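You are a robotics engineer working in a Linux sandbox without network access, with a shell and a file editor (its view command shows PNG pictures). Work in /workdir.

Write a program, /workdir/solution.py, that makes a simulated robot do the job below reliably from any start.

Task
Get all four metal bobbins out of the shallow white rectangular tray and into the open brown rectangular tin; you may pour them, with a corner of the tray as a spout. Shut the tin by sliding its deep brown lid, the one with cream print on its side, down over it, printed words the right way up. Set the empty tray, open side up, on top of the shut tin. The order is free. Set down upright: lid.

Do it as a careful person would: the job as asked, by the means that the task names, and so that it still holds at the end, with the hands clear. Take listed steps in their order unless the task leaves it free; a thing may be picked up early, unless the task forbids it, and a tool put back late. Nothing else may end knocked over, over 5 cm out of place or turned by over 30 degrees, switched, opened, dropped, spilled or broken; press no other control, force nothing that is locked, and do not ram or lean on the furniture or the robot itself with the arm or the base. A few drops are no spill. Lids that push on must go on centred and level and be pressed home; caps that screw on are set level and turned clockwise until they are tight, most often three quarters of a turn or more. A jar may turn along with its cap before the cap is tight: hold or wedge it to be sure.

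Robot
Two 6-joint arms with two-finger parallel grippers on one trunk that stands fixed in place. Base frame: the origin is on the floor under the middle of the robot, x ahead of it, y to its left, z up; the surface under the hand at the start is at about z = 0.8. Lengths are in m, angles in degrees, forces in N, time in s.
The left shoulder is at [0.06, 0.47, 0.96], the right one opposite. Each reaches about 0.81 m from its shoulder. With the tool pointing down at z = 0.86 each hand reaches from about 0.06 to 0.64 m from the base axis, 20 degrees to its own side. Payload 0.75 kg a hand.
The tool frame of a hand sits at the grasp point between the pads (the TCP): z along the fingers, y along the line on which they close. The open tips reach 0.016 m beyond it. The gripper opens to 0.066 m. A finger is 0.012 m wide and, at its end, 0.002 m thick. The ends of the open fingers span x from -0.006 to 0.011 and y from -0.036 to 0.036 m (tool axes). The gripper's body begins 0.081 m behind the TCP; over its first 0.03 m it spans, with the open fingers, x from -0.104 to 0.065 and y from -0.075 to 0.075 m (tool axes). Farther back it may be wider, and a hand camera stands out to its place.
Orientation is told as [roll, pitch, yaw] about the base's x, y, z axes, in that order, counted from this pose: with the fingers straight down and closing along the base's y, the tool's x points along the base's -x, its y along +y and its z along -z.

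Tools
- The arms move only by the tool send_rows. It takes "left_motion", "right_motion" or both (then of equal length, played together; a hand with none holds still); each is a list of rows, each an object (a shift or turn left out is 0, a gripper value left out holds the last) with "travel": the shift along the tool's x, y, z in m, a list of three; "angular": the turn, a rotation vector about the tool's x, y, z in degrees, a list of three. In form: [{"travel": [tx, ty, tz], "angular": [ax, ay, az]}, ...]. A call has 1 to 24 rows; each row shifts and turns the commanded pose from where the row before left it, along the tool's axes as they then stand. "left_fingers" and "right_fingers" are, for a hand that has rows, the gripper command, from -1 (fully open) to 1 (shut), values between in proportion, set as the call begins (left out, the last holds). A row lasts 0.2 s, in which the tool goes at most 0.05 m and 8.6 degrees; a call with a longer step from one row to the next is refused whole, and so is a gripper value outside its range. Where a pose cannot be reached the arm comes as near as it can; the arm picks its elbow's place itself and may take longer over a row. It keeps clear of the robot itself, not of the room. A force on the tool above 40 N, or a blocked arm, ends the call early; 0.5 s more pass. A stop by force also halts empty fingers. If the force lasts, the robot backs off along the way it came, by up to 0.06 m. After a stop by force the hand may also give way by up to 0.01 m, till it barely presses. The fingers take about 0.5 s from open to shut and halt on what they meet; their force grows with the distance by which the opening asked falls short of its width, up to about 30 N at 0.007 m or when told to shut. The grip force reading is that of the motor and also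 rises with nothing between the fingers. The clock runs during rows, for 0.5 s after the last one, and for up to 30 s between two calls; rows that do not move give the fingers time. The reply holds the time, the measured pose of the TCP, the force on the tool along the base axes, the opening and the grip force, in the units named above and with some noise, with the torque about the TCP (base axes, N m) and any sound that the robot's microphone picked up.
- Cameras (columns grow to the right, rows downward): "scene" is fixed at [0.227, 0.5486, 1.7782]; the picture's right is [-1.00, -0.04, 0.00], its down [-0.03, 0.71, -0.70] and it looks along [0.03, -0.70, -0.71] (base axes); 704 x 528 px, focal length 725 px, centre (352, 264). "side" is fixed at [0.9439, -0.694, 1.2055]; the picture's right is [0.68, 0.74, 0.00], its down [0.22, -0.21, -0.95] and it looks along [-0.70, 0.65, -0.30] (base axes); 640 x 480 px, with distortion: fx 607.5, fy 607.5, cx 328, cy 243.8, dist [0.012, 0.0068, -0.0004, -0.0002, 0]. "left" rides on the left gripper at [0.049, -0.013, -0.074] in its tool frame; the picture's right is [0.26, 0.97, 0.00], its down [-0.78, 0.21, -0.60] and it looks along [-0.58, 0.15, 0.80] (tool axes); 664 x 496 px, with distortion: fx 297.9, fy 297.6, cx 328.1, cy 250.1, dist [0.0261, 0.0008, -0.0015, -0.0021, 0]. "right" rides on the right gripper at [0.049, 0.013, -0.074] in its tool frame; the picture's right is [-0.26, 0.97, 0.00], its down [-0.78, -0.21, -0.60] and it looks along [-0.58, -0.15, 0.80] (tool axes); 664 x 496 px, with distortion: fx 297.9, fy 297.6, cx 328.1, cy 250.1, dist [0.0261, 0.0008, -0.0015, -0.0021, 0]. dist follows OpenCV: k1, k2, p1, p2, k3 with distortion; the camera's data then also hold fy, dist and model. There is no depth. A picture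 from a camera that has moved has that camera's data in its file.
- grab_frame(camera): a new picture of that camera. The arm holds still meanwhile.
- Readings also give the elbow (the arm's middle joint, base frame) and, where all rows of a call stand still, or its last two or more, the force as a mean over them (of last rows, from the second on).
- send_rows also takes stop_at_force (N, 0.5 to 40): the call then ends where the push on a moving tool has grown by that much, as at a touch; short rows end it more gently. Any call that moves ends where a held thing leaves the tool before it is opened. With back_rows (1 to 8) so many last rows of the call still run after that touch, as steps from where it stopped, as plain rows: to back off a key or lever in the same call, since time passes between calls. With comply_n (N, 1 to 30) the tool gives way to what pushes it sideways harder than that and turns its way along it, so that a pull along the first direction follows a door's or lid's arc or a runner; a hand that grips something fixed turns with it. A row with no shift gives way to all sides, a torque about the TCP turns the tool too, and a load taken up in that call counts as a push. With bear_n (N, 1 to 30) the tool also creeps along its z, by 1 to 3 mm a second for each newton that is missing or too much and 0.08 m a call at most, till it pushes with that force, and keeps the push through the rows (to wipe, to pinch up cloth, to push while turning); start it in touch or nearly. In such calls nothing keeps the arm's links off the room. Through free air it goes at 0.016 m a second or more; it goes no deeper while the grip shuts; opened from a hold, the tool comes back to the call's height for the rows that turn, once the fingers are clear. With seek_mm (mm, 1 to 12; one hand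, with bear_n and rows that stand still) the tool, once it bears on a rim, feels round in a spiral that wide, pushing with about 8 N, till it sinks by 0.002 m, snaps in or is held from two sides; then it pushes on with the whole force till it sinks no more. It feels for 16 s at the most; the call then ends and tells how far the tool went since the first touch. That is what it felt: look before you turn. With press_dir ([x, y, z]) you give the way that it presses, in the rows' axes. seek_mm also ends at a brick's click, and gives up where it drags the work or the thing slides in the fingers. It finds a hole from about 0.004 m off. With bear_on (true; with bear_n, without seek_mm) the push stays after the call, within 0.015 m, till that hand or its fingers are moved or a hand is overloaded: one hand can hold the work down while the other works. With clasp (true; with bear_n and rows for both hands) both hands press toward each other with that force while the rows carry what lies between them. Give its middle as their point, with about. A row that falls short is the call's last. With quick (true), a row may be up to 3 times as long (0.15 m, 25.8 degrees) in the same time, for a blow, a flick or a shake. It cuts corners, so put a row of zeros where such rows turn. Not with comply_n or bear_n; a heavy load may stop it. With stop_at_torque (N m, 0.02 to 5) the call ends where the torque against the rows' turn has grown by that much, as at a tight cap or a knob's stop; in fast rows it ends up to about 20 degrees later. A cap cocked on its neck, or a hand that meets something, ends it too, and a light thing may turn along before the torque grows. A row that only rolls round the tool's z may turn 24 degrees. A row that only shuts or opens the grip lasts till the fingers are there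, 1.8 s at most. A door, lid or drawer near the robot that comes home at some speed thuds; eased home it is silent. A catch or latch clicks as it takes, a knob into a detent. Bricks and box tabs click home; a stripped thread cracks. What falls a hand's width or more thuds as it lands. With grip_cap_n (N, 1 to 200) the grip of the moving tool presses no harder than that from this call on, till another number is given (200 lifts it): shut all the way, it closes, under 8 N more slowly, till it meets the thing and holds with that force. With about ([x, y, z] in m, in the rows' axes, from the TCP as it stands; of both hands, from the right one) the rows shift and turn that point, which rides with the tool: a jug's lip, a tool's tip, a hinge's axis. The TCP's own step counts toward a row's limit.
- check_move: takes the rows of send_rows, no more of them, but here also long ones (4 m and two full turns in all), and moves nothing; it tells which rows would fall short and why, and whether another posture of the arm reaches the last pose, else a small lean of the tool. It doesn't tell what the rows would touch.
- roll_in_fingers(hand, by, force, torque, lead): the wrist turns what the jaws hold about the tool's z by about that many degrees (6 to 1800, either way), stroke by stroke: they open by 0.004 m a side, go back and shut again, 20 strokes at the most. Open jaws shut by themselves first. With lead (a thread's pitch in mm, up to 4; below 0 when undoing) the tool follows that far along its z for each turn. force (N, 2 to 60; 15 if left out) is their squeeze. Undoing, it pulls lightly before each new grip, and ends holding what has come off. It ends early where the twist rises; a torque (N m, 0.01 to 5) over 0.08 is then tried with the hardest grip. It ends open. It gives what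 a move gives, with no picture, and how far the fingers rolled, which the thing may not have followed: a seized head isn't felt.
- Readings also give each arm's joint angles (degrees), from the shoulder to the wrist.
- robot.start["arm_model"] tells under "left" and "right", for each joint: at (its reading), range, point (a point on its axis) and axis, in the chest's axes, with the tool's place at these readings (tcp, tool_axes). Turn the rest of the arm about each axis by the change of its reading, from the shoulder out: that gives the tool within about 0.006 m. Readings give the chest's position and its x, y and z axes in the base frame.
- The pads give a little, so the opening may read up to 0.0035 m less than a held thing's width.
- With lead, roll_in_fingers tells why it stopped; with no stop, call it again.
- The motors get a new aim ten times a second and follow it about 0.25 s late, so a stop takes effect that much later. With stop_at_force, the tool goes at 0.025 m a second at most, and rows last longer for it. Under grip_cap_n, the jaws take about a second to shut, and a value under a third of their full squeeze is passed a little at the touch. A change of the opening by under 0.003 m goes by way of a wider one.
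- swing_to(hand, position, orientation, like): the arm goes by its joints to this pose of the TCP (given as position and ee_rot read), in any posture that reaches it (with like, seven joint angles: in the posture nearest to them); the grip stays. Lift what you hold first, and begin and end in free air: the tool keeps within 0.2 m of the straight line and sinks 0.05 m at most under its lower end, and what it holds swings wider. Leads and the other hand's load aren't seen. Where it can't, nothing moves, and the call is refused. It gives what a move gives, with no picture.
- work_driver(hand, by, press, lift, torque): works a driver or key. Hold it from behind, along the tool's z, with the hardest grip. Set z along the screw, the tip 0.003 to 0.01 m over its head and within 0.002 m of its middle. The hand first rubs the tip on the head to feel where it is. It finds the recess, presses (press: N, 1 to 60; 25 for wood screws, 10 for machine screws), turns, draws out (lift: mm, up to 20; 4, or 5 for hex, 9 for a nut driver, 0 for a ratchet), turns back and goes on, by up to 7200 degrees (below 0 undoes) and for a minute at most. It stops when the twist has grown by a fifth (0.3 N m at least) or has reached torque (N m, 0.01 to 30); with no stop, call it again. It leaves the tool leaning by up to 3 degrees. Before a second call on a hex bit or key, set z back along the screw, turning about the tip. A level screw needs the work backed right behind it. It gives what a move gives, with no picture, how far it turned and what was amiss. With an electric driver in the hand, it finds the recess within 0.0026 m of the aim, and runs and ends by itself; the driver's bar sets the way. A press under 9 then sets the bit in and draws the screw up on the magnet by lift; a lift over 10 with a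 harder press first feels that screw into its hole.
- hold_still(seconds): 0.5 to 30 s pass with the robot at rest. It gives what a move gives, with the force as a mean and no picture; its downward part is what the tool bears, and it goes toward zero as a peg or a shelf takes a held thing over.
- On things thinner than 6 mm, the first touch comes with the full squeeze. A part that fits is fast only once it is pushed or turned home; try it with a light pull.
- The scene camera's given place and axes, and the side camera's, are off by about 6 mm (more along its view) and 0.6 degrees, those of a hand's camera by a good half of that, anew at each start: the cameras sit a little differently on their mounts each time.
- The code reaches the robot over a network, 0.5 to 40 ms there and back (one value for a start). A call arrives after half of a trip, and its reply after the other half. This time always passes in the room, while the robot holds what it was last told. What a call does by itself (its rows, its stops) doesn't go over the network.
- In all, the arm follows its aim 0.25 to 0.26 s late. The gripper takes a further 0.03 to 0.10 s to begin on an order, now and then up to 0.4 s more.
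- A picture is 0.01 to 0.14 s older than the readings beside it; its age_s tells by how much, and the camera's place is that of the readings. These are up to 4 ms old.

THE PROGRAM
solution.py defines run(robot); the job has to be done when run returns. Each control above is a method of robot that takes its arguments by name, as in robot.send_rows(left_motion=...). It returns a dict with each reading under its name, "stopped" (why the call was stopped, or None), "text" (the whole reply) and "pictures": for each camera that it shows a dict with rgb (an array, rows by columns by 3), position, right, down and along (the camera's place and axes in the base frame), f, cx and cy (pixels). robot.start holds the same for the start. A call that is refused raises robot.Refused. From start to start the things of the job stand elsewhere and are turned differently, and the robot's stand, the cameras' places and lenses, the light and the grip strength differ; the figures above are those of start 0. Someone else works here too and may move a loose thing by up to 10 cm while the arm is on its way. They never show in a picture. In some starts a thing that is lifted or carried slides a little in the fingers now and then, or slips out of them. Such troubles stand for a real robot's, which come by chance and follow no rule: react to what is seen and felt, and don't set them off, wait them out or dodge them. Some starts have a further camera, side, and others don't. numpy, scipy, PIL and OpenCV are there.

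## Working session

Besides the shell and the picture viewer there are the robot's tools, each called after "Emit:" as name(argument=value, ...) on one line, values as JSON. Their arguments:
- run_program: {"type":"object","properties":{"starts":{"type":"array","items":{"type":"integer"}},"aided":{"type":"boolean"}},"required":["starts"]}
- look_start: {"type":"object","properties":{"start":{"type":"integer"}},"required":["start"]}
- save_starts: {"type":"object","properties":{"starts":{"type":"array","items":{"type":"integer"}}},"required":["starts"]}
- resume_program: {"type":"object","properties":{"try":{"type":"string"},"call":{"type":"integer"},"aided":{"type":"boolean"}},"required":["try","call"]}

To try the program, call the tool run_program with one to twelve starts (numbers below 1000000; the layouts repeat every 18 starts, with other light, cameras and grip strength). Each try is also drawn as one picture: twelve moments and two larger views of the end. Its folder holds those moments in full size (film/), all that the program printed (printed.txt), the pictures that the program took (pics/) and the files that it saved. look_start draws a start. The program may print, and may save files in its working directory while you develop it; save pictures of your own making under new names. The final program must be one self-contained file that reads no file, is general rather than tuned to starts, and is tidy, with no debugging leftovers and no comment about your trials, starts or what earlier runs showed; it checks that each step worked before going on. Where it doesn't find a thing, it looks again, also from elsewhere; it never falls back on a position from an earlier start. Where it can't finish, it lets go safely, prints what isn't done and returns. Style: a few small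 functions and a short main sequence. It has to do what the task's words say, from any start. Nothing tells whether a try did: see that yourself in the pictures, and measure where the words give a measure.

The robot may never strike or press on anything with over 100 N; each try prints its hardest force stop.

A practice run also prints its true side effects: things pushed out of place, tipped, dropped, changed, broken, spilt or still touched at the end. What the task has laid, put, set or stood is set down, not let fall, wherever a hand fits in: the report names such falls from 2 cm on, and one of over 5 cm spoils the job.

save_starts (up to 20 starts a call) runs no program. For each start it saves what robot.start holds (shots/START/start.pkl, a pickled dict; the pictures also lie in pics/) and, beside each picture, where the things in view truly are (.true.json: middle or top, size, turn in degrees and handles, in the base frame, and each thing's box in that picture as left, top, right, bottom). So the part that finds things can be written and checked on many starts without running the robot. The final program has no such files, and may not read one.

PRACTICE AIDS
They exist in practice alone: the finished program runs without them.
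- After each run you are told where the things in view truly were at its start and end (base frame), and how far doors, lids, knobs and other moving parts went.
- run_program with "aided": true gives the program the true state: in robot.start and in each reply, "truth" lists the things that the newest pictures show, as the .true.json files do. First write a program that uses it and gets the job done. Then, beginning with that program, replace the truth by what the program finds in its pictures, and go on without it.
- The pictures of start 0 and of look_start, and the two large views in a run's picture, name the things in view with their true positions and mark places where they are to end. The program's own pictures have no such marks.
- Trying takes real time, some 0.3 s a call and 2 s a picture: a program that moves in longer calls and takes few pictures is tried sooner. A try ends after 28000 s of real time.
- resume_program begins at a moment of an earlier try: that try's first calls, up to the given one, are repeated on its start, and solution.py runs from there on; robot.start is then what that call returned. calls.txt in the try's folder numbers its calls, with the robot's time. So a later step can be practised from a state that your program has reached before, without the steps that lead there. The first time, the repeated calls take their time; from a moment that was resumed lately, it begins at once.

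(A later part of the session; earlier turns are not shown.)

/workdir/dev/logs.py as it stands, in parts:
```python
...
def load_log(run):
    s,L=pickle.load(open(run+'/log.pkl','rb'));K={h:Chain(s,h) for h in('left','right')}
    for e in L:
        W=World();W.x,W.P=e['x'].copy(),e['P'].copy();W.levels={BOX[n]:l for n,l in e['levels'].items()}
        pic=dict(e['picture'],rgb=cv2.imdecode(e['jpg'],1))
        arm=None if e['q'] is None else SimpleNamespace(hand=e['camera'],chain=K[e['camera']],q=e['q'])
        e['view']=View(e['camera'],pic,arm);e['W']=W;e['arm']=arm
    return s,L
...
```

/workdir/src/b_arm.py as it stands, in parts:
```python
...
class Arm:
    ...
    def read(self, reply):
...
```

```bash
cd /workdir; cat src/f_steps.py; cat dev/z_log.py src/z_log.py 2>/dev/null
```

```text
# ---------------------------------------------------------------- the job

# Where each box is pinched, and the yaw of the tool there, in its own frame.
PINCHES = {TIN: [((0, 0, .05), 0)], LID: [((0, 0, .048), 0)],
           TRAY: [((0, .036, .006), 0), ((0, -.036, .006), 0), ((.0535, 0, .006), 90), ((-.0535, 0, .006), 90)]}
OPENINGS = {TIN: OPEN, LID: OPEN, TRAY: .022, BOBBIN: .033}
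SEAT = TABLE + .004  # height of the lid's foot on the shut tin
# The tilted lid's low corner is hooked over a corner of the tin. It nudges the tin along its length
# while that tilt is taken out, then across. Each row holds how far it has gone along and across
# and how deep it is (mm), and its tilt across and along (degrees).
HOOK = [(-12, -14, -18, 22, 9), (-11, -12, -4, 22, 9), (-9, -10, 7, 22, 9), (-6, -8, 12, 22, 9),
        (-1, -7, 13, 22, 9), (2.5, -7, 13, 22, 8), (4, -7, 13, 22, 5.5), (5.5, -7, 13, 22, 3),
        (5, -6, 12, 22, 0), (4.5, -2, 10.5, 21, 0), (4.5, 2, 9.5, 18, 0), (4.5, 4, 9.5, 14, 0),
        (4.5, 5.5, 9.5, 10, 0), (4.5, 7, 10, 6.5, 0), (4.5, 7.5, 13, 3.5, 0), (4.5, 7, 19, 0, 0),
        (4, 6.5, 29, 0, 0), (4, 6.5, 41, 0, 0), (4, 6.5, 53, 0, 0), (4, 6.5, 63, 0, 0), (4, 6.5, 70, 0, 0)]


def hooking():
    """The lid's paths onto the tin, in the tin's frame."""
    for sx, sy, flip in itertools.product((1, -1), (1, -1), (0, 180)):
        signs = np.array([sx, sy, -1])
        corner = TIN.size * signs * [-.5, -.5, -1]
        middle = pose((LID.size / 2 - WALL) * [sx, sy, 0]) @ spin(flip)
        yield [pose(corner + signs * row[:3] / 1000, (0, -sx * row[4], 0)) @ pose(turn=(sy * row[3], 0, 0)) @ middle
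               for row in HOOK]


def lowering(height):
    """Paths straight down to this height."""
    return [[pose(UP * (height + gap)) @ spin(flip) for gap in (.035, .022, .012, .005, 0)] for flip in (0, 180)]


def placings(cell, arm, box, held, base, paths):
    """Options to lead a held box along one of the paths, which are given in the frame of the base."""
    for path in paths:
        tools = [base @ step @ inv(held) for step in path]
        yield SimpleNamespace(cost=twisting(arm, tools[1]) + twisting(arm, tools[-1]), arm=arm, path=path,
                              poses=[shifted(tools[0], UP * .02), tools[-1]] + tools[::4])


def takings(cell, box, base, paths):
    """Options to pick the box up such that it can be led along one of the paths."""
    points = hand_points(OPENINGS[box])
    for (place, yaw), flip, lean in itertools.product(PINCHES[box], (0, 180), range(-30, 31, 10)):
        grip = pinching(place, yaw + flip, apply(spin(yaw), (0, lean, 0)))
        T = cell.world.pose(box) @ grip
        cost = abs(lean) / 10 + yaw / 180 + crowding(cell.clearance(apply(T, points), box))
        for arm in cell.arms:
            for then in placings(cell, arm, box, inv(grip), base, paths):
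                yield SimpleNamespace(cost=cost + twisting(arm, T) + then.cost, arm=arm, grip=grip,
                                      poses=[T, T @ pose(-.1 * UP), shifted(T, .1 * UP)] + then.poses)


def seize(cell, arm, thing, goal, held):
    """Brings the fingers down around a thing, shuts them and lifts it."""
    arm.grip(OPENINGS[thing])
    arm.approach(goal, -goal[:3, 2], (CRUISE - goal[2, 3]) + .01 if thing in (TRAY, BOBBIN) else .06)
    arm.grip(0)
    width = WALL if thing is TRAY else thing.size[1]
    if abs(arm.width - width + .001) > .004:
        raise Trouble(f'the fingers missed the {thing.name}')
    arm.load, arm.held = thing, held
    cell.world.levels.pop(thing, None)
    cell.rise(arm)


def let_go(cell, arm):
    arm.grip(OPENINGS[arm.load])
    arm.load = None
    cell.rise(arm, -arm.pose()[:3, 2])


def bring(cell, box, base, paths):
    """Takes the box, unless it is held, and leads it along one of the paths onto the base."""
    world, arm = cell.world, cell.holder(box)
    if not arm:
        cell.survey(choose(takings(cell, box, world.pose(base), paths), f'the {box.name}').arm, base, box)
        plan = choose(takings(cell, box, world.pose(base), paths), f'the {box.name}')
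        arm = cell.use(plan.arm)
        cell.confirm(arm, box, plan.poses[0])
        seize(cell, arm, box, world.pose(box) @ plan.grip, inv(plan.grip))
    plan = choose(placings(cell, arm, box, arm.held, world.pose(base), paths), f'the {base.name}')
    cell.confirm(arm, base, plan.poses[1])
    tools = [world.pose(base) @ step @ inv(arm.held) for step in plan.path]
    arm.travel(shifted(tools[0], UP * .02))
    world.put(base, world.place(base), world.levels[base])
    arm.glide(tools)
    return arm


def set_free(cell, arm, level):
    """Lets go of the box in the fingers and checks that it stands at this level."""
    box, T = arm.load, arm.pose() @ arm.held
    cell.world.put(box, (*T[:2, 3], heading(T)), level)
    let_go(cell, arm)
    arm.grip(OPEN)
    for height, turn in ((.14, 0), (.18, 60), (.18, -60)):
        if cell.world.spot(cell.overlook([arm], cell.top(box), height, turn), box, radius=.03):
            return
    raise Trouble(f'the {box.name} does not stand where it was put')


def leaning(arm, place, yaw, lean):
    return pinching(place, yaw, np.cross(arm.outward(place), UP) * lean)


def bobbin_grips(cell, arms, foot, others):
    """Options to pinch a bobbin."""
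    points = hand_points(OPENINGS[BOBBIN])
    for arm, yaw, lean in itertools.product(arms, range(0, 360, 15), (0, 10, 20, 30)):
        T = leaning(arm, foot + UP * .004, cell.world.place(TRAY)[2] + yaw, lean)
        near = apply(T, points)
        clearance = min([cell.clearance(near)] + [BOBBIN.clearance(near - other) for other in others if other is not foot])
        yield SimpleNamespace(cost=lean / 10 + twisting(arm, T) + crowding(clearance), arm=arm, foot=foot,
                              poses=[T, T @ pose(-.1 * UP), shifted(T, .1 * UP)])


def bobbin_drops(cell, arm):
    """Options to let a bobbin go deep in the tin."""
    tin = cell.world.pose(TIN)
    points = np.vstack([hand_points(OPENINGS[BOBBIN]), ring(.021, .021, .0105, .018) + PINCH * [1, 1, 0]])
    along = (-.014, .014)[cell.loose % 2]
    for yaw, lean, across, depth in itertools.product((90, -90), (0, 10, 20, 30), range(-9, 10, 3), (42, 34, 26)):
        T = leaning(arm, apply(tin, (along, across / 1000, TIN.size[2] - depth / 1000)), heading(tin) + yaw, lean)
        cost = lean / 10 - depth / 10 + twisting(arm, T) + crowding(cell.clearance(apply(T, points)) + .0005)
        yield SimpleNamespace(cost=cost, arm=arm, poses=[T, T @ pose(-.08 * UP)])


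def bobbins_in_tray(cell, view):
    tray = cell.world.pose(TRAY)
    feet = view.bobbins(cell.world.eye(view), apply(tray, FLOOR * UP), .075)
    return [foot for foot in feet if TRAY.gap(apply(inv(tray), foot)) < 0]


def bobbin_arm(cell, place):
    """The arm that gets from this place into the tin most easily."""
    options = []
    for arm in cell.arms:
        try:
            grip, drop = choose(bobbin_grips(cell, [arm], place, []), ''), choose(bobbin_drops(cell, arm), '')
            options.append(SimpleNamespace(cost=grip.cost + drop.cost - (cell.out == [arm]), arm=arm, poses=[]))
        except OutOfReach:
            continue
    return choose(options, 'both the bobbins and the tin').arm


def take_bobbin(cell):
    """Picks up a bobbin; gives the arm that holds it, or None where there is none."""
    arm = bobbin_arm(cell, apply(cell.world.pose(TRAY), FLOOR * UP))
    cell.survey(arm, TIN, TRAY)
    arm.grip(OPEN)
    feet = bobbins_in_tray(cell, cell.locate(TRAY, [arm]))
    if not feet:
        return None
    plan = choose([grip for foot in feet for grip in bobbin_grips(cell, [arm], foot, feet)], 'a bobbin')
    view = cell.overlook([arm], plan.foot + BOBBIN.size * UP, .1, like=plan.poses[0])
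    cell.watch(view, None)
    feet = view.bobbins(cell.world.eye(view), plan.foot, .022)
    if not feet:
        raise Trouble('the bobbin is no longer there')
    goal = shifted(plan.poses[0], feet[0] - plan.foot)
    seize(cell, arm, BOBBIN, goal, inv(goal) @ pose(feet[0]))
    return arm


def fill_tin(cell):
    for box in (TIN, TRAY, LID):
        if box not in cell.world.levels:
            cell.locate(box)
    while arm := cell.holder(BOBBIN) or take_bobbin(cell):
        cell.confirm(arm, TIN, choose(bobbin_drops(cell, arm), 'the tin').poses[0], .075)
        goal = choose(bobbin_drops(cell, arm), 'the tin').poses[0]
        arm.approach(goal, -goal[:3, 2], .07)
        cell.loose -= 1
        let_go(cell, arm)


def shut_tin(cell):
    arm = bring(cell, LID, TIN, list(hooking()))
    arm.creep(shifted(arm.pose(), -.005 * UP))
    if (arm.pose() @ arm.held)[2, 3] > SEAT + .006:
        raise Trouble('the lid did not go home')
    arm.creep(shifted(arm.pose(), .001 * UP))
    del cell.world.levels[TIN]
    set_free(cell, arm, SEAT)


def stack_tray(cell):
    set_free(cell, bring(cell, TRAY, LID, lowering(LID.size[2])), SEAT + LID.size[2])


def recover(cell):
    for arm in cell.out:
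        if arm.load and arm.load is not TRAY and arm.width < .005:
            arm.load = None
        if not arm.load and not arm.opening:
            arm.grip(min(arm.width + .012, OPEN))
        cell.rise(arm)


def run(robot):
    cell = Cell(robot)
    for step in (fill_tin, shut_tin, stack_tray):
        for _ in range(4):
            try:
                step(cell)
                break
            except Trouble as trouble:
                print(trouble)
                recover(cell)
        else:
            print('not done:', step.__name__)
            break
    cell.use(None)


# ---- development only
import pickle as _pickle, time as _time, traceback as _tb
np.set_printoptions(precision=2, suppress=True, linewidth=200)
_LOG = []; _ST = {}
_N = {'tin': 'accessory tin', 'lid': 'accessory tin lid', 'tray': 'bobbin tray'}
class _Spy:
    def __init__(s, robot): s._r = robot; s.start = robot.start; s.Refused = robot.Refused; s.n = 0; s.last = robot.start; s.truth = {}; s.things = None
    def __getattr__(s, name):
        f = getattr(s._r, name)
        def g(**kw):
            s.n += 1; r = f(**kw)
            if 'time' in r: s.last = r
            for t in r.get('truth') or []:
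                if 'size' in t: s.truth[t['name']] = t
            s.things = r.get('truth')
            if r.get('stopped') or 'out of reach' in r['text'] or 'sound' in r['text']: print('   !! stopped', s.n, r.get('stopped'), '::', r['text'].replace('\n', ' | '))
            return r
        return g
def _rel(arm):
    T = _ST['spy'].truth
    if not T or not arm.load or arm.load is BOBBIN: return ''
    a, b = T.get(_N[arm.load.name]), T.get(_N['tin' if arm.load is LID else 'lid'])
    if not a or not b: return ''
    d = apply(pose(turn=(0, 0, -b['yaw'])), np.array(a['centre']) - b['centre']) * 1000
    est = (apply(arm.pose() @ arm.held, arm.load.size * UP / 2) - a['centre']) * 1000
    return f"rel {d.round(1)} dyaw {wrap(a['yaw'] - b['yaw'], 180)} tilt {a['tilt']} {b['tilt']} base {b['centre']} est-true {est.round(1)}"
_creep = Arm.creep
def _spy_creep(s, goal):
    _creep(s, goal)
    T = s.pose(); tip = s.held[:3, 3] if s.load else PINCH
    print(f"      g{_ST['spy'].n} z {goal[2, 3]:.3f} err", ((apply(T, tip) - apply(goal, tip)) * 1000).round(1), twist(T @ inv(goal))[3:].round(1), 'F', s.push, 'w', s.width, _rel(s))
Arm.creep = _spy_creep
_grip = Arm.grip
def _spy_grip(s, opening):
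    n = _ST['spy'].n; _grip(s, opening)
    if _ST['spy'].n > n and opening != OPEN: print(f"   grip {_ST['spy'].n} {s.hand} {opening} -> {s.width} force {_ST['spy'].last[s.hand + '_finger_force']}")
Arm.grip = _spy_grip
_spot = World.spot
def _spy_spot(s, view, box, *a, **k):
    old = s.place(box); ok = _spot(s, view, box, *a, **k)
    if ok or k.get('radius', 1):
        t = _ST['spy'].truth.get(_N[box.name])
        e = '' if not t else f"true err {((s.place(box)[:2] - t['centre'][:2]) * 1000).round(1)} {wrap(s.place(box)[2] - t['yaw'], 180):.1f}"
        f = s.measure_box(view, box) if box in s.levels else None
        print(f"   spot {_ST['spy'].n} {view.camera} {box.name} {ok} share {f.share if f else 0:.2f} at {s.place(box)[0]:.3f} {s.place(box)[1]:.3f} {s.place(box)[2]:.1f} moved {np.hypot(*(s.place(box) - old)[:2]) * 1000:.1f}", e)
    return ok
World.spot = _spy_spot
_bobbins = View.bobbins
def _spy_bobbins(s, eye, middle, radius):
    feet = _bobbins(s, eye, middle, radius); _LOG[-1].setdefault('bobbins', []).append((eye, middle, radius, feet))
    true = [np.array(t['centre']) for t in _ST['spy'].things or [] if t['name'].endswith(' bobbin')]
    print(f"   bobbins {_ST['spy'].n}", *[(f[:2] * 1000).round() if not true else min(((f - t)[:2] * 1000 for t in true), key=np.linalg.norm).round(1) for f in feet])
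    return feet
View.bobbins = _spy_bobbins
_follow = Cell.follow_load
def _spy_follow(s, view, M):
    old = view.arm.held; _follow(s, view, M)
    print(f"   load {_ST['spy'].n} {view.arm.load.name} change", twist(inv(old) @ view.arm.held) * [1e3, 1e3, 1e3, 1, 1, 1], _rel(view.arm))
Cell.follow_load = _spy_follow
_view = View.__init__
def _spy_view(s, camera, picture, arm=None):
    _view(s, camera, picture, arm); w = _ST['cell'].world
    _LOG.append(dict(n=_ST['spy'].n, camera=camera, picture={k: v for k, v in picture.items() if k != 'rgb'}, jpg=cv2.imencode('.png', picture['rgb'])[1], q=arm and arm.q, width=arm and arm.width,
                     load=arm and arm.load and (arm.load.name, arm.held), x=w.x.copy(), P=w.P.copy(), levels={b.name: l for b, l in w.levels.items()}, things=_ST['spy'].things))
View.__init__ = _spy_view
_cell = Cell.__init__
def _spy_cell(s, robot): _ST['cell'] = s; _cell(s, robot)
Cell.__init__ = _spy_cell
_run = run
def run(robot):
    _ST['spy'] = _Spy(robot); t = _time.time()
    try: _run(_ST['spy'])
    except Exception: print(_tb.format_exc())
    _pickle.dump(({k: v for k, v in robot.start.items() if k != 'pictures'}, _LOG), open('log.pkl', 'wb'))
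    w = _ST['cell'].world
    for h in ('right', 'left'): print(h, w.x[w.slots[h + ' joints']], w.x[w.slots[h]] * [1e3, 1e3, 1e3, 1, 1, 1])
    print('real', round(_time.time() - t), 'cpu', round(_time.process_time()), 'calls', _ST['spy'].n)
```

```bash
cd /workdir; ls runs/008_start4; head -c 7000 runs/008_start4/printed.txt; echo; echo ......; tail -n 12 runs/008_start4/printed.txt
```

```text
calls.txt
film
film.png
log.pkl
pics
printed.txt
solution.py
   spot 3 right tin True share 1.00 at 0.432 -0.046 29.8 moved 434.7 true err [0.2 1.7] -0.2
   spot 8 left tray True share 1.00 at 0.380 0.095 87.3 moved 391.3 true err [-0.3  2.6] -2.7
   spot 11 right lid True share 0.82 at 0.416 -0.220 -51.4 moved 470.4 true err [ 1.6 -0.4] -0.4
   spot 14 right tin True share 1.00 at 0.434 -0.048 29.5 moved 0.4 true err [ 1.6 -0.1] -0.5
   spot 16 right tin True share 1.00 at 0.435 -0.051 29.7 moved 3.4 true err [ 3.5 -3. ] -0.3
   spot 16 right tray True share 0.99 at 0.383 0.092 89.0 moved 4.7 true err [ 3.4 -0.5] -1.0
   spot 19 right tray True share 0.99 at 0.380 0.090 89.6 moved 3.4 true err [ 0.2 -1.7] -0.4
   spot 19 right tin True share 0.99 at 0.432 -0.052 29.9 moved 0.8 true err [-0.5 -4. ] -0.1
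   spot 21 right tray True share 1.00 at 0.380 0.089 89.5 moved 0.6 true err [ 0.4 -3. ] -0.5
   spot 24 right tray True share 0.99 at 0.380 0.089 89.5 moved 0.8 true err [-0.3 -3.4] -0.5
   bobbins 24 [ 0.2 -3.9] [ 0.7 -3.4] [ 0.2 -3.9] [ 0.7 -3.9]
   spot 26 right tray True share 0.98 at 0.380 0.089 89.5 moved 0.4 true err [-0.  -3.2] -0.5
   bobbins 26 [ 0.2 -3.4]
   grip 27 right 0.033 -> 0.033 force 0.0
      g29 z 0.891 err [1.6 0.9 3.7] [ 0.1 -0.4  0.1] F 6.8 w 0.033 
      g30 z 0.874 err [ 1.  -0.9 -0.5] [0.1 0.1 0. ] F 6.3 w 0.033 
      g31 z 0.858 err [ 2.  -1.3  1.3] [-0.2 -0.1 -0.5] F 1.1 w 0.033 
      g32 z 0.844 err [1.9 1.  2.9] [ 0.4 -0.4 -0.3] F 3.7 w 0.033 
      g33 z 0.832 err [-0.4  0.4  0.3] [ 0.1 -0.2  0. ] F 3.1 w 0.033 
      g34 z 0.822 err [-0.9  0.1 -0.8] [-0.2 -0.   0.4] F 3.7 w 0.033 
   grip 35 right 0 -> 0.0198 force 32.1
      g36 z 0.827 err [-1.  -1.6 -4.1] [-0.5  0.4 -0.1] F -5.6 w 0.0198 
      g37 z 0.839 err [-0.9 -1.9 -7.3] [-0.8  0.7 -0.1] F -8.3 w 0.0198 
      g38 z 0.856 err [ 1.  -0.5  3.4] [-0.1 -0.1  0.2] F -6.6 w 0.0198 
   spot 41 right tin True share 0.80 at 0.432 -0.052 29.7 moved 0.8 true err [ 0.3 -4.4] -0.3
      g43 z 0.908 err [ 0.5 -0.9 -0.6] [ 0.2  0.2 -0.1] F 0.6 w 0.0192 
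      g44 z 0.892 err [ 1.6 -0.9  5.1] [ 0.1 -0.4 -0. ] F 5.5 w 0.0192 
      g45 z 0.878 err [ 0.1  0.3 -0.3] [ 0.1 -0.3  0.2] F 5.1 w 0.0192 
      g46 z 0.866 err [-1.1  0.5 -2.4] [-0.3  0.5 -0.1] F -0.7 w 0.0192 
      g47 z 0.856 err [ 0.3 -0.5  0.1] [-0.1  0.  -0. ] F 4.4 w 0.0192 
   grip 48 right 0.033 -> 0.0331 force 0.1
      g49 z 0.858 err [-0.1 -0.6 -1. ] [-0.3  0.3 -0. ] F -4.5 w 0.0331 
      g50 z 0.870 err [-0.3 -1.5 -6.1] [-0.5  0.5  0. ] F -5.9 w 0.0331 
      g51 z 0.887 err [ 0.5 -0.5 -1.4] [-0.3  0.3 -0.1] F -8.2 w 0.0331 
   spot 55 right tray True share 0.99 at 0.380 0.089 89.5 moved 0.4 true err [-1. -4.] -0.5
   bobbins 55 [-0.5 -4.5] [-0.  -4.5] [-0. -5.]
   bobbins 57 [ 0.5 -3.5]
   grip 58 right 0.033 -> 0.0331 force 0.0
      g60 z 0.882 err [0.9 2.  5.1] [ 0.5 -0.7 -0.1] F 2.2 w 0.0331 
      g61 z 0.867 err [-1.1  0.4  0.3] [0.4 0.  0. ] F 2.2 w 0.0331 
      g62 z 0.853 err [1.5 0.1 0.2] [-0.1 -0.2  0.1] F 1.6 w 0.0331 
      g63 z 0.841 err [ 0.9 -2.8 -0.9] [-0.4  0.  -0.5] F 3.2 w 0.0331 
      g64 z 0.830 err [ 0.8  0.6 -0.4] [-0.1 -0.  -0.2] F 3.3 w 0.0331 
      g65 z 0.822 err [1.  1.8 5.7] [ 0.4 -0.3  0. ] F 5.5 w 0.0331 
   grip 66 right 0 -> 0.0001 force 24.7
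the fingers missed the bobbin
   grip 67 right 0.0121 -> 0.0116 force 0.0
      g68 z 0.832 err [-1.3 -2.3 -6.3] [-0.8  0.5 -0.2] F -3.9 w 0.0116 
      g69 z 0.844 err [-2.  -1.8 -7.8] [-1.1  0.7  0.3] F -6.3 w 0.0116 
      g70 z 0.861 err [-0.5 -0.8  0.1] [-0.5  0.2  0.2] F -9.1 w 0.0116 
   spot 74 right tray True share 0.99 at 0.381 0.097 89.2 moved 8.5 true err [-2.1 -4.5] -0.8
   bobbins 74 [-0.1 -5. ] [-1.1 -5. ] [-0.6 -5. ]
   spot 76 right tray True share 0.98 at 0.382 0.098 89.3 moved 1.1 true err [-1.1 -4.1] -0.7
   bobbins 76 [-0.1 -4. ]
   grip 77 right 0.033 -> 0.0329 force 0.1
      g79 z 0.882 err [-0.2 -2.1 -4.5] [-0.8  0.3 -0. ] F 1.2 w 0.0329 
      g80 z 0.866 err [ 0.8 -0.3  0.4] [ 0.2  0.1 -0.4] F 1.8 w 0.0329 
      g81 z 0.853 err [0.9 0.2 0.4] [ 0.2 -0.2 -0.1] F 2.4 w 0.0329 
      g82 z 0.840 err [-0.5 -0.4 -0.5] [-0.3 -0.   0.4] F 1.3 w 0.0329 
      g83 z 0.830 err [ 0.2 -0.9 -1.3] [-0.2  0.1 -0.1] F 2.4 w 0.0329 
      g84 z 0.821 err [0.7 1.2 6.3] [ 0.3 -0.3  0.3] F 4.3 w 0.0326 
   grip 85 right 0 -> 0.0 force 25.5
the fingers missed the bobbin
   grip 86 right 0.012 -> 0.0118 force 0.0
      g87 z 0.830 err [-0.1 -0.4 -2.3] [-0.4  0.3  0. ] F -3.4 w 0.0118 
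      g88 z 0.842 err [ -1.3  -2.4 -12. ] [-0.9  0.7  0. ] F -6.2 w 0.0118 
      g89 z 0.859 err [ 0.7 -1.1  0.2] [-0.4  0.  -0.1] F -8.5 w 0.0118 
   spot 93 right tray True share 0.99 at 0.389 0.105 85.8 moved 9.9 true err [-1.  -4.2] -1.2
   bobbins 93 [-0.  -4.2] [-0.  -5.2] [-1.  -4.7]
   spot 95 right tray True share 1.00 at 0.390 0.105 86.0 moved 0.8 true err [-0.2 -4.2] -1.0
   bobbins 95 [-0.5 -4.7]
   grip 96 right 0.033 -> 0.033 force 0.0
      g98 z 0.888 err [-1.3 -1.   0. ] [-0.  -0.1  0.1] F 3.6 w 0.033 
      g99 z 0.871 err [ 1.  -0.5 -0.9] [-0.2  0.1  0.2] F 0.1 w 0.033 
      g100 z 0.856 err [1.6 0.5 2.4] [ 0.4 -0.1 -0.3] F 0.8 w 0.033 
      g101 z 0.843 err [-0.2  1.5  1.2] [ 0.2 -0.2 -0. ] F 0.8 w 0.033 
      g102 z 0.832 err [-1.1  1.5  1.2] [ 0.2 -0.2  0.1] F 2.5 w 0.033 
      g103 z 0.822 err [1.9 2.5 3.1] [ 0.6 -0.3  0.2] F 4.0 w 0.033 
   grip 104 right 0 -> 0.0191 force 32.0
      g105 z 0.832 err [ 0.3 -1.4 -3.2] [-0.5  0.2 -0.2] F -4.2 w 0.0191 
      g106 z 0.844 err [-0.4 -0.8 -7.7] [-0.6  0.6 -0.2] F -4.2 w 0.0191 
      g107 z 0.861 err [1.8 0.4 5. ] [ 0.1 -0.2 -0. ] F -1.1 w 0.0191 
   spot 110 right tin True share 1.00 at 0.432 -0.053 29.6 moved 0.2 true err [-0.1 -4.6] -0.4
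      g112 z 0.915 err [1.2 1.2 2.8] [ 0.2 -0.2  0.1] F 5.5 w 0.0191 
      g113 z 0.899 err [ 0.2  0.  -0.5] [-0.1  0.1  0. ] F 4.5 w 0.0191 
      g114 z 0.886 err [-0.  -0.4 -0.4] [-0.1  0.1 -0. ] F 5.3 w 0.0191 
      g115 z 0.874 err [0.2 0.5 1.1] [ 0.2 -0.  -0.1] F 6.0 w 0.0191 
      g116 z 0.864 err [-0.8 -0.2 -0.5] [ 0.2 -0.  -0. ] F 6.0 w 0.0191 
   grip 117 right 0.033 -> 0.0334 force 0.1
      g118 z 0.865 err [-1.2 -1.7 -6.3] [-0.7  0.5  0. ] F -2.6 w 0.0334 
      g119 z 0.877 err [-1.7 -2.8 -7.3] [-1.1  0.9 -0.1] F -8.8 w 0.0334 
      g120 z 0.894 err [-1.3 -2.7  0.1] [-0.5  0.4 -0.1] F -7.2 w 0.0334 
   spot 124 right tray True share 0.98 at 0.390 0.106 85.9 moved 0.6 true err [-1.7 -4.4] -1.1
   bobbins 124 [-0.2 -5.4] [-0.7 -5.9]
no arm reaches a bobbin
   spot 127 right tray True share 1.00 at 0.390 0.106 85.9 moved 0.4 true err [-1.5 -4.1] -1.1
   bobbins 127 [-0.5 -4.6] [-0.5 -5.6]
no arm reaches a bobbin
not done: fill_tin
right [ 0.17  0.43  0.14 -1.86  0.48 -0.04 -0.35 -0.01] [ 0.2   2.26  0.45 -0.16 -0.05 -0.28]
left [-0.11  0.11 -0.16  1.7  -0.37  1.81  0.03  0.  ] [ 1.49 -1.11 -5.79  0.12 -0.02 -0.16]
real 316 cpu 36 calls 128

......
      g119 z 0.877 err [-1.7 -2.8 -7.3] [-1.1  0.9 -0.1] F -8.8 w 0.0334 
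      g120 z 0.894 err [-1.3 -2.7  0.1] [-0.5  0.4 -0.1] F -7.2 w 0.0334 
   spot 124 right tray True share 0.98 at 0.390 0.106 85.9 moved 0.6 true err [-1.7 -4.4] -1.1
   bobbins 124 [-0.2 -5.4] [-0.7 -5.9]
no arm reaches a bobbin
   spot 127 right tray True share 1.00 at 0.390 0.106 85.9 moved 0.4 true err [-1.5 -4.1] -1.1
   bobbins 127 [-0.5 -4.6] [-0.5 -5.6]
no arm reaches a bobbin
not done: fill_tin
right [ 0.17  0.43  0.14 -1.86  0.48 -0.04 -0.35 -0.01] [ 0.2   2.26  0.45 -0.16 -0.05 -0.28]
left [-0.11  0.11 -0.16  1.7  -0.37  1.81  0.03  0.  ] [ 1.49 -1.11 -5.79  0.12 -0.02 -0.16]
real 316 cpu 36 calls 128
```

```bash
cd /workdir; cat dev/lib.py dev/logs.py dev/t7.py dev/t9.py dev/sub.py; ls shots; grep -n "stopped" -A6 runs/008_start3/printed.txt | head -40
```

```text
import glob,pickle,json,time,sys
for f in sorted(glob.glob('/workdir/src/[a-y]_*.py')): exec(compile(open(f).read(),f,'exec'))
from PIL import Image
np.set_printoptions(precision=2,suppress=True,linewidth=200)
NAMES={'accessory tin':TIN,'accessory tin lid':LID,'bobbin tray':TRAY}
def start_truth(i):
    T={}
    for f in glob.glob(f'/workdir/shots/{i}/pics/*.true.json'):
        for t in json.load(open(f))['things']:
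            if t['name'] in NAMES: T[NAMES[t['name']].name]=np.r_[t['centre'][:2],t['yaw']]
    return T
def overlay(view,items,sc=1):
    im=cv2.resize(view.rgb.astype(np.uint8),None,fx=sc,fy=sc,interpolation=cv2.INTER_CUBIC)
    m=cv2.resize(view.blind,None,fx=sc,fy=sc,interpolation=cv2.INTER_NEAREST)>0
    im[m]=(im[m]*.7+np.array([0,0,70])).astype(np.uint8)
    for shape,M in items:
        P,uv,n=view.outline(M,shape);off,w,s=view.edges(uv,n,2.5,shape.tint)
        for u,o,ww in zip(uv,off,w):
            cv2.circle(im,tuple(np.round((np.clip(u,-99,9999)+.5)*sc*16-8).astype(int).tolist()),14,(0,255,0) if ww>0 and abs(o)<.9 else (255,0,0),-1,cv2.LINE_AA,4)
    return im
exec(open('/workdir/dev/lib.py').read())
BOX={b.name:b for b in (TIN,LID,TRAY)}
def load_log(run):
    s,L=pickle.load(open(run+'/log.pkl','rb'));K={h:Chain(s,h) for h in('left','right')}
    for e in L:
        W=World();W.x,W.P=e['x'].copy(),e['P'].copy();W.levels={BOX[n]:l for n,l in e['levels'].items()}
        pic=dict(e['picture'],rgb=cv2.imdecode(e['jpg'],1))
        arm=None if e['q'] is None else SimpleNamespace(hand=e['camera'],chain=K[e['camera']],q=e['q'])
        e['view']=View(e['camera'],pic,arm);e['W']=W;e['arm']=arm
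    return s,L
BOX['bobbin']=BOBBIN
def prepared(L,k):
    e=L[k];v=e['view'];W=L[min(k+1,len(L)-1)]['W'];items=[]
    if e['arm']:
        M=inv(W.mount(v))
        for part in Fingers(e['width']).parts: v.cover(M,part)
    lv=dict(e['W'].levels);lv.update(W.levels);W=copy.copy(W);W.levels=lv
    if e['load']:
        b=BOX[e['load'][0]];nxt=L[min(k+1,len(L)-1)]['load'];held=e['load'][1]
        if b is not BOBBIN: items.append((b,M@held))
    return e,v,W,items
exec(open('/workdir/dev/lib.py').read())
for i in range(18):
    s=pickle.load(open(f'shots/{i}/start.pkl','rb'));cell=Cell(SimpleNamespace(start=s));W=cell.world
    T=start_truth(i);t=time.time();o=f'{i} '
    for b in (TIN,LID,TRAY): W.put(b,T[b.name])
    try:
        arm=bobbin_arm(cell,apply(W.pose(TRAY),FLOOR*UP));d=choose(bobbin_drops(cell,arm),'');o+=f'{arm.hand} drop {d.cost:.1f} z {apply(d.poses[0],PINCH)[2]:.3f} '
        feet=[apply(W.pose(TRAY),(a*.025,b*.017,FLOOR)) for a in(1,-1) for b in(1,-1)]
        o+=str([round(float(choose(bobbin_grips(cell,[arm],f,feet),'').cost),1) for f in feet])
    except Trouble as e: o+=str(e)
    o+=f' {time.time()-t:.1f}s '
    try:
        p=choose(takings(cell,LID,W.pose(TIN),list(hooking())),'lid');o+=f' | lid {p.arm.hand} {p.cost:.1f} lean {np.degrees(np.arccos(-p.grip[2,2])):.0f}'
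    except Trouble as e: o+=str(e)
    W.put(LID,T['tin'],SEAT);del W.levels[TIN]
    try:
        p=choose(takings(cell,TRAY,W.pose(LID),lowering(.074)),'tray');o+=f' | tray {p.arm.hand} {p.cost:.1f} lean {np.degrees(np.arccos(-p.grip[2,2])):.0f} {apply(p.grip,PINCH)}'
    except Trouble as e: o+=str(e)
    print(o,f'{time.time()-t:.1f}s')
exec(open('/workdir/dev/lib.py').read())
for i in range(18):
    s=pickle.load(open(f'shots/{i}/start.pkl','rb'));cell=Cell(SimpleNamespace(start=s));W=cell.world
    T=start_truth(i);t=time.time();o=f'{i} '
    for b in (TIN,TRAY,LID):
        H=list(cell.hints(b,TABLE));o+=f' {b.name} '+str([int(np.hypot(*(h[:2]-T[b.name][:2]))*1000) for h in H[:-4]]);W.put(b,T[b.name])
    print(o,f'{time.time()-t:.1f}s',len(cell.overview))
def sub(f,a,b):
    f='/workdir/src/'+f if '/' not in f else f
    s=open(f).read(); assert s.count(a)==1,(f,a,s.count(a)); open(f,'w').write(s.replace(a,b))
0
1
10
11
12
13
14
15
16
17
2
3
4
5
6
7
8
9
183:   !! stopped 235 stopped in row 3 (left hand): the held thing left the tool; the commanded pose is now the measured one :: time: 329.5 | left_position: [0.3404, 0.2416, 0.8543] | left_ee_rot: [-1.3, -0.8, -88.9] | left_ft_force: [1.3, -1.8, 5.7] | left_ft_torque: [0.27, 0.24, -0.05] | left_width: 0.0003 | left_finger_force: 18.2 | left_joint angles: [38.4, 13.3, 0.0, 114.7, 1.8, 52.6, -51.6] | left_elbow: [0.16, 0.3916, 1.2386] | right_position: [0.3237, -0.4218, 1.1076] | right_ee_rot: [1.0, 0.5, -1.1] | right_ft_force: [-2.0, 0.1, -4.1] | right_ft_torque: [-0.11, -0.3, -0.01] | right_width: 0.0661 | right_finger_force: 0.1 | right_joint angles: [9.6, -16.4, 0.0, 98.2, 1.1, 98.6, 10.7] | right_elbow: [0.0333, -0.4756, 1.2651] | left joints allow a turn about the tool's z of: [120.0, -220.0] | chest position: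 [-0.0002, -0.0001, 0.9599] | chest axes: [[1.0, 0.0, 0.0], [0.0, 1.0, 0.0], [0.0, 0.0, 1.0]] | stopped in row 3 (left hand): the held thing left the tool; the commanded pose is now the measured one
184:the left arm was stopped: stopped in row 3 (left hand): the held thing left the tool; the commanded pose is now the measured one
185-      g236 z 0.861 err [-2.   1.4 -6.6] [0.4 0.5 0. ] F -7.0 w 0.0003 rel [-110.3 -162.   -36. ] dyaw 31.0 tilt 0 0 base [0.455, 0.063, 0.842] est-true [ 6.8  1.2 33.5]
186-      g237 z 0.873 err [-2.8  2.1 -3.4] [ 0.4  0.6 -0. ] F -10.2 w 0.0003 rel [-110.3 -162.   -36. ] dyaw 31.0 tilt 0 0 base [0.455, 0.063, 0.842] est-true [ 6.1  1.8 48.7]
187-      g238 z 0.890 err [ 0.  -0.5  1.2] [ 0.1  0.1 -0.1] F -10.4 w 0.0003 rel [-110.3 -162.   -36. ] dyaw 31.0 tilt 0 0 base [0.455, 0.063, 0.842] est-true [ 8.8 -0.7 70.3]
188-   load 241 tray change [0. 0. 0. 0. 0. 0.] rel [-110.3 -162.   -36. ] dyaw 31.0 tilt 0 0 base [0.455, 0.063, 0.842] est-true [ 140.2 -204.8  202.8]
189-   spot 241 left lid True share 1.00 at 0.458 0.065 59.0 moved 0.2 true err [3.3 2.1] 0.0
190-      g243 z 0.934 err [-0.5  0.7 -1.1] [ 0.4  0.2 -0.1] F 5.5 w 0.0003 rel [-110.3 -162.   -36. ] dyaw 31.0 tilt 0 0 base [0.455, 0.063, 0.842] est-true [  84.9 -175.3  111.9]
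```

```bash
cd /workdir; ls runs/008_start4/pics | head -50; ls runs/008_start4/film; sed -n 55,70p runs/008_start4/calls.txt | cut -c1-220; cat dev/mont.py dev/ov.py
```

```text
000_left.json
000_left.png
000_right.json
000_right.png
000_scene.json
000_scene.png
000_side.json
000_side.png
004_right.json
004_right.png
008_left.json
008_left.png
011_left.json
011_left.png
015_right.json
015_right.png
019_right.json
019_right.png
022_right.json
022_right.png
026_right.json
026_right.png
029_right.json
029_right.png
032_right.json
032_right.png
035_right.json
035_right.png
053_right.json
053_right.png
070_right.json
070_right.png
072_right.json
072_right.png
092_right.json
092_right.png
095_right.json
095_right.png
114_right.json
114_right.png
117_right.json
117_right.png
134_right.json
134_right.png
149_right.json
149_right.png
153_right.json
153_right.png
00_0s.png
01_14s.png
02_33s.png
03_46s.png
04_68s.png
05_81s.png
06_99s.png
07_111s.png
08_134s.png
09_152s.png
10_178s.png
11_194s.png
55 99.3 s grab_frame
56 102.5 s send_rows
57 102.5 s grab_frame
58 103.9 s send_rows
59 104.6 s send_rows
60 106.0 s send_rows
61 107.1 s send_rows
62 108.2 s send_rows
63 109.1 s send_rows
64 110.1 s send_rows
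65 111.0 s send_rows
66 112.1 s send_rows
67 113.2 s send_rows
68 114.4 s send_rows
69 115.7 s send_rows
70 117.0 s send_rows
import sys
from PIL import Image, ImageDraw
def mont(files,out,cols=3,scale=1.0,crop=None,labels=None):
    ims=[Image.open(f).convert('RGB') for f in files]
    if crop: ims=[i.crop(crop) for i in ims]
    ims=[i.resize((int(i.width*scale),int(i.height*scale)),Image.LANCZOS) for i in ims]
    w=max(i.width for i in ims);h=max(i.height for i in ims)
    rows=(len(ims)+cols-1)//cols
    M=Image.new('RGB',(w*cols,h*rows))
    for k,i in enumerate(ims):
        ImageDraw.Draw(i).text((3,3),labels[k] if labels else files[k][-28:],fill=(255,255,0))
        M.paste(i,((k%cols)*w,(k//cols)*h))
    M.save(out)
if __name__=='__main__':
    mont(sys.argv[4:],sys.argv[1],int(sys.argv[2]),float(sys.argv[3]))
exec(open('/workdir/dev/logs.py').read())
if __name__=='__main__':
    s,L=load_log(sys.argv[1]);ims=[]
    for k,e in enumerate(L):
        if str(e['n']) in sys.argv[3:]:
            e,v,W,items=prepared(L,k)
            im=overlay(v,items+[(b,inv(W.eye(v))@W.pose(b)) for b in W.levels],1);cv2.putText(im,str(e['n']),(5,20),0,.7,(255,255,0),2);ims.append(cv2.resize(im,(664,496)))
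    while len(ims)%2: ims.append(ims[0]*0)
    Image.fromarray(np.vstack([np.hstack(ims[i:i+2]) for i in range(0,len(ims),2)])).save(sys.argv[2])
```

```bash
cd /workdir; python3 dev/ov.py runs/008_start4 pics/a.png 55 57 74 76; python3 - <<'E'
exec(open('/workdir/dev/logs.py').read())
s,L=load_log('runs/008_start4')
for e in L:
    if e['n'] in(24,26,55,57,74,76,93,95):
        print(e['n'],e['q'],[(t['name'][:12],t['centre']) for t in e['things'] if 'bobbin' in t['name']])
E
```

```text
24 [60.01 37.32 56.78  1.78 66.04 -0.29] [('full bobbin', [0.363, 0.117, 0.809]), ('empty bobbin', [0.363, 0.067, 0.809]), ('empty bobbin', [0.397, 0.067, 0.809]), ('full bobbin', [0.397, 0.117, 0.809]), ('bobbin tray', [0.38, 0.092, 0.806])]
26 [  60.81   43.43   49.29    1.48   76.   -148.01] [('full bobbin', [0.363, 0.117, 0.809]), ('empty bobbin', [0.363, 0.067, 0.809]), ('empty bobbin', [0.397, 0.067, 0.809]), ('full bobbin', [0.397, 0.117, 0.809]), ('bobbin tray', [0.38, 0.092, 0.806])]
55 [59.88 37.85 56.49  1.83 66.2  -0.15] [('full bobbin', [0.364, 0.118, 0.809]), ('empty bobbin', [0.418, -0.053, 0.809]), ('empty bobbin', [0.398, 0.068, 0.809]), ('full bobbin', [0.398, 0.118, 0.809]), ('bobbin tray', [0.381, 0.093, 0.806])]
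57 [61.32 36.25 66.9   2.19 47.07 46.87] [('full bobbin', [0.364, 0.118, 0.809]), ('empty bobbin', [0.418, -0.053, 0.809]), ('empty bobbin', [0.398, 0.068, 0.809]), ('full bobbin', [0.398, 0.118, 0.809]), ('bobbin tray', [0.381, 0.093, 0.806])]
74 [60.19 37.81 56.44  1.52 65.77  0.44] [('full bobbin', [0.362, 0.141, 0.809]), ('empty bobbin', [0.418, -0.053, 0.809]), ('empty bobbin', [0.399, 0.076, 0.809]), ('full bobbin', [0.399, 0.125, 0.809]), ('bobbin tray', [0.383, 0.102, 0.806])]
76 [ 61.07  39.21  58.82   0.79  51.36 -72.36] [('full bobbin', [0.362, 0.141, 0.809]), ('empty bobbin', [0.418, -0.053, 0.809]), ('empty bobbin', [0.399, 0.076, 0.809]), ('full bobbin', [0.399, 0.125, 0.809]), ('bobbin tray', [0.383, 0.102, 0.806])]
93 [60.28 40.2  52.47  1.73 67.36 -0.17] [('full bobbin', [0.371, 0.149, 0.809]), ('empty bobbin', [0.418, -0.053, 0.809]), ('empty bobbin', [0.405, 0.082, 0.809]), ('full bobbin', [0.415, 0.138, 0.809]), ('bobbin tray', [0.39, 0.109, 0.806])]
95 [ 58.99  42.65  50.97   1.15  65.65 -71.54] [('full bobbin', [0.371, 0.149, 0.809]), ('empty bobbin', [0.418, -0.053, 0.809]), ('empty bobbin', [0.405, 0.082, 0.809]), ('full bobbin', [0.415, 0.138, 0.809]), ('bobbin tray', [0.39, 0.109, 0.806])]
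```

View /workdir/pics/a.png

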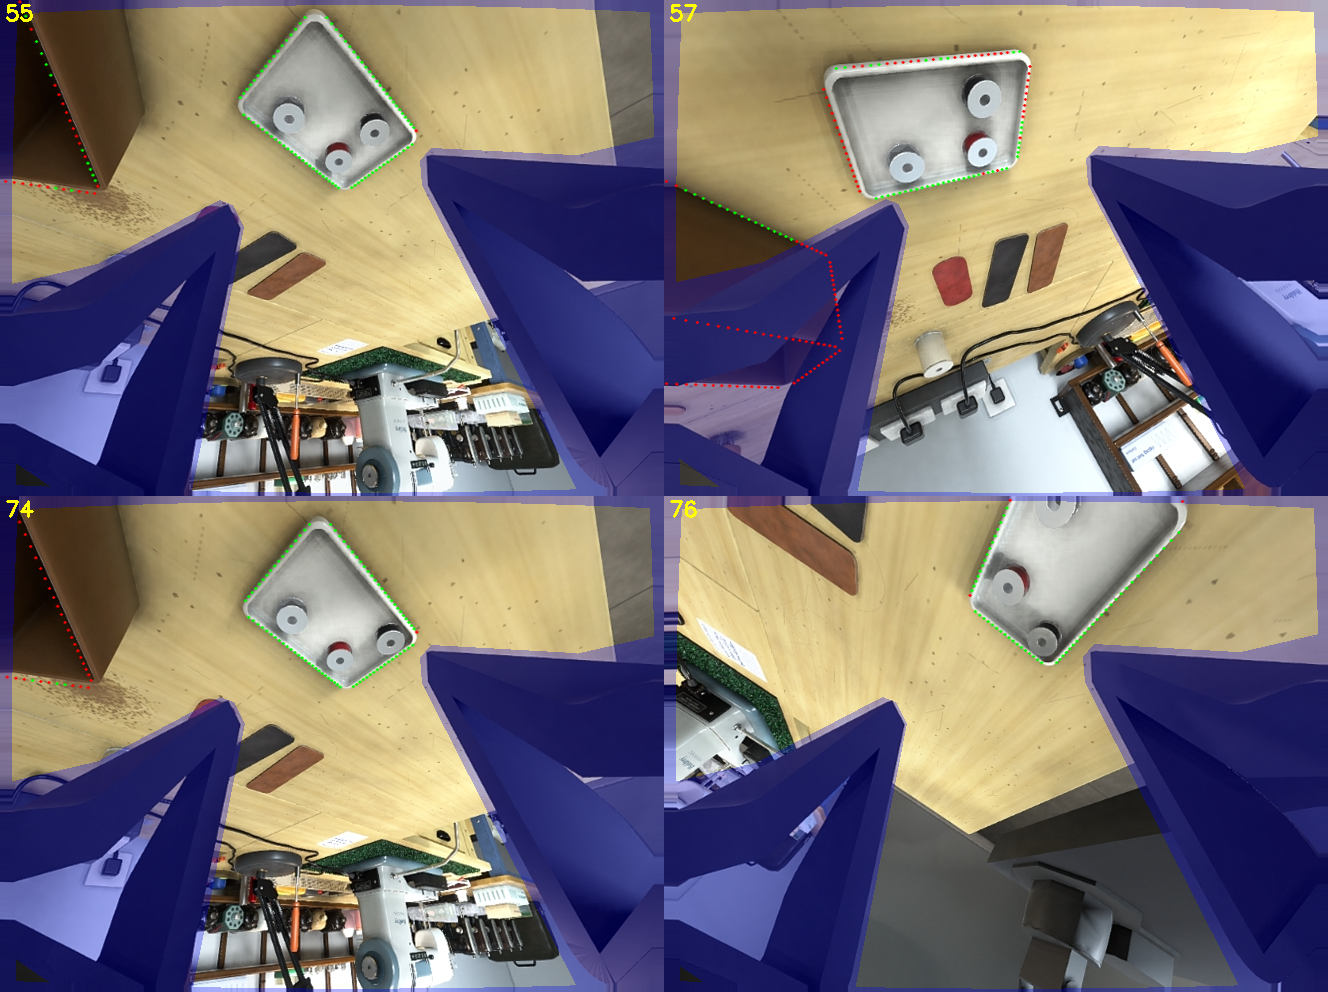

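```bash
cd /workdir; cp -r src src_v1; python3 - <<'E'
import json,glob
import numpy as np
for i in range(18):
    T={}
    for f in glob.glob(f'shots/{i}/pics/*.true.json'):
        for t in json.load(open(f))['things']: T.setdefault(t['name'],t)
    if i==0:
        for n,t in T.items(): print(n,{k:v for k,v in t.items() if k not in('name','box')})
    print(i,*[(n[-4:],T[n]['centre'][:2],T[n]['yaw'],T[n].get('tilt')) for n in('accessory tin','accessory tin lid','bobbin tray')])
E
```

```text
full bobbin {'centre': [0.363, -0.077, 0.809], 'size': [0.021, 0.021, 0.011], 'yaw': -90.0, 'tilt': 0, 'foot_top_z': [0.804, 0.815]}
accessory tin {'centre': [0.324, -0.233, 0.837], 'size': [0.118, 0.05, 0.075], 'yaw': -105.0, 'tilt': 0, 'foot_top_z': [0.8, 0.875]}
empty bobbin {'centre': [0.363, -0.127, 0.809], 'size': [0.021, 0.021, 0.011], 'yaw': -90.0, 'tilt': 0, 'foot_top_z': [0.804, 0.815]}
accessory tin lid {'centre': [0.358, -0.46, 0.837], 'size': [0.126, 0.058, 0.074], 'yaw': -109.0, 'tilt': 0, 'foot_top_z': [0.8, 0.874]}
bobbin tray {'centre': [0.38, -0.102, 0.806], 'size': [0.11, 0.075, 0.012], 'yaw': -90.0, 'tilt': 0, 'foot_top_z': [0.8, 0.812]}
folding knee lever arm {'centre': [0.701, 0.578, 0.851], 'handles': [[0.655, 0.578, 0.851]], 'moves': 'turns', 'axis': [0.0, 1.0, 0.0], 'pivot': [0.743, 0.578, 0.851], 'now': -0.0, 'shut_open': [0.0, 80.0]}
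clutch knob {'centre': [0.81, 0.515, 1.038], 'handles': [[0.81, 0.515, 1.038]], 'moves': 'turns', 'axis': [0.0, -1.0, 0.0], 'pivot': [0.81, 0.545, 1.038], 'now': 0.0, 'shut_open': [0.0, 60.0]}
hand wheel {'centre': [0.81, 0.534, 1.037], 'handles': [[0.81, 0.533, 1.038]], 'moves': 'turns', 'axis': [0.0, -1.0, 0.0], 'pivot': [0.81, 0.545, 1.038], 'now': 0.0, 'shut_open': [0.0, 360.0]}
stitch width slider {'centre': [0.754, 0.691, 1.033], 'handles': [[0.75, 0.691, 1.031]], 'moves': 'slides', 'axis': [0.0, -1.0, 0.0], 'now': 0.0, 'shut_open': [0.0, 0.062]}
leather panel {'centre': [0.57, -0.4, 0.801], 'size': [0.15, 0.11, 0.003], 'yaw': -87.0, 'tilt': 0, 'foot_top_z': [0.8, 0.803]}
leather wax tin {'centre': [0.56, -0.55, 0.811], 'size': [0.09, 0.088, 0.022], 'yaw': -90.0, 'tilt': 0, 'foot_top_z': [0.8, 0.822]}
0 (' tin', [0.324, -0.233], -105.0, 0) (' lid', [0.358, -0.46], -109.0, 0) ('tray', [0.38, -0.102], -90.0, 0)
1 (' tin', [0.357, -0.013], 59.0, 0) (' lid', [0.394, -0.229], 65.0, 0) ('tray', [0.282, 0.16], -90.0, 0)
2 (' tin', [0.298, 0.047], 100.0, 0) (' lid', [0.482, -0.124], 78.0, 0) ('tray', [0.38, 0.238], -90.0, 0)
3 (' tin', [0.441, 0.055], 59.0, 0) (' lid', [0.382, -0.185], -98.0, 0) ('tray', [0.38, 0.235], -90.0, 0)
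4 (' tin', [0.432, -0.048], -150.0, 0) (' lid', [0.414, -0.22], 129.0, 0) ('tray', [0.38, 0.092], -90.0, 0)
5 (' tin', [0.365, -0.013], -28.0, 0) (' lid', [0.441, -0.279], -17.0, 0) ('tray', [0.38, 0.201], -90.0, 0)
6 (' tin', [0.412, -0.218], 43.0, 0) (' lid', [0.343, -0.411], 17.0, 0) ('tray', [0.302, 0.06], -90.0, 0)
7 (' tin', [0.421, 0.003], -110.0, 0) (' lid', [0.392, -0.233], 134.0, 0) ('tray', [0.31, 0.11], -90.0, 0)
8 (' tin', [0.399, 0.031], 89.0, 0) (' lid', [0.404, -0.162], 115.0, 0) ('tray', [0.38, 0.161], -90.0, 0)
9 (' tin', [0.433, -0.012], -171.0, 0) (' lid', [0.398, -0.2], -147.0, 0) ('tray', [0.38, 0.181], -90.0, 0)
10 (' tin', [0.37, -0.166], 148.0, 0) (' lid', [0.355, -0.31], -8.0, 0) ('tray', [0.43, -0.042], -90.0, 0)
11 (' tin', [0.275, -0.243], 59.0, 0) (' lid', [0.467, -0.346], -88.0, 0) ('tray', [0.38, -0.031], -90.0, 0)
12 (' tin', [0.379, -0.069], 133.0, 0) (' lid', [0.333, -0.317], 69.0, 0) ('tray', [0.28, 0.06], -90.0, 0)
13 (' tin', [0.466, -0.186], 84.0, 0) (' lid', [0.353, -0.366], -1.0, 0) ('tray', [0.43, -0.049], -90.0, 0)
14 (' tin', [0.274, 0.004], 40.0, 0) (' lid', [0.316, -0.203], 20.0, 0) ('tray', [0.259, 0.16], -90.0, 0)
15 (' tin', [0.435, -0.228], -45.0, 0) (' lid', [0.372, -0.345], 166.0, 0) ('tray', [0.38, -0.015], -90.0, 0)
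16 (' tin', [0.336, -0.052], -166.0, 0) (' lid', [0.501, -0.134], 116.0, 0) ('tray', [0.43, 0.121], -90.0, 0)
17 (' tin', [0.307, -0.12], -90.0, 0) (' lid', [0.401, -0.204], -96.0, 0) ('tray', [0.307, 0.06], -90.0, 0)
```

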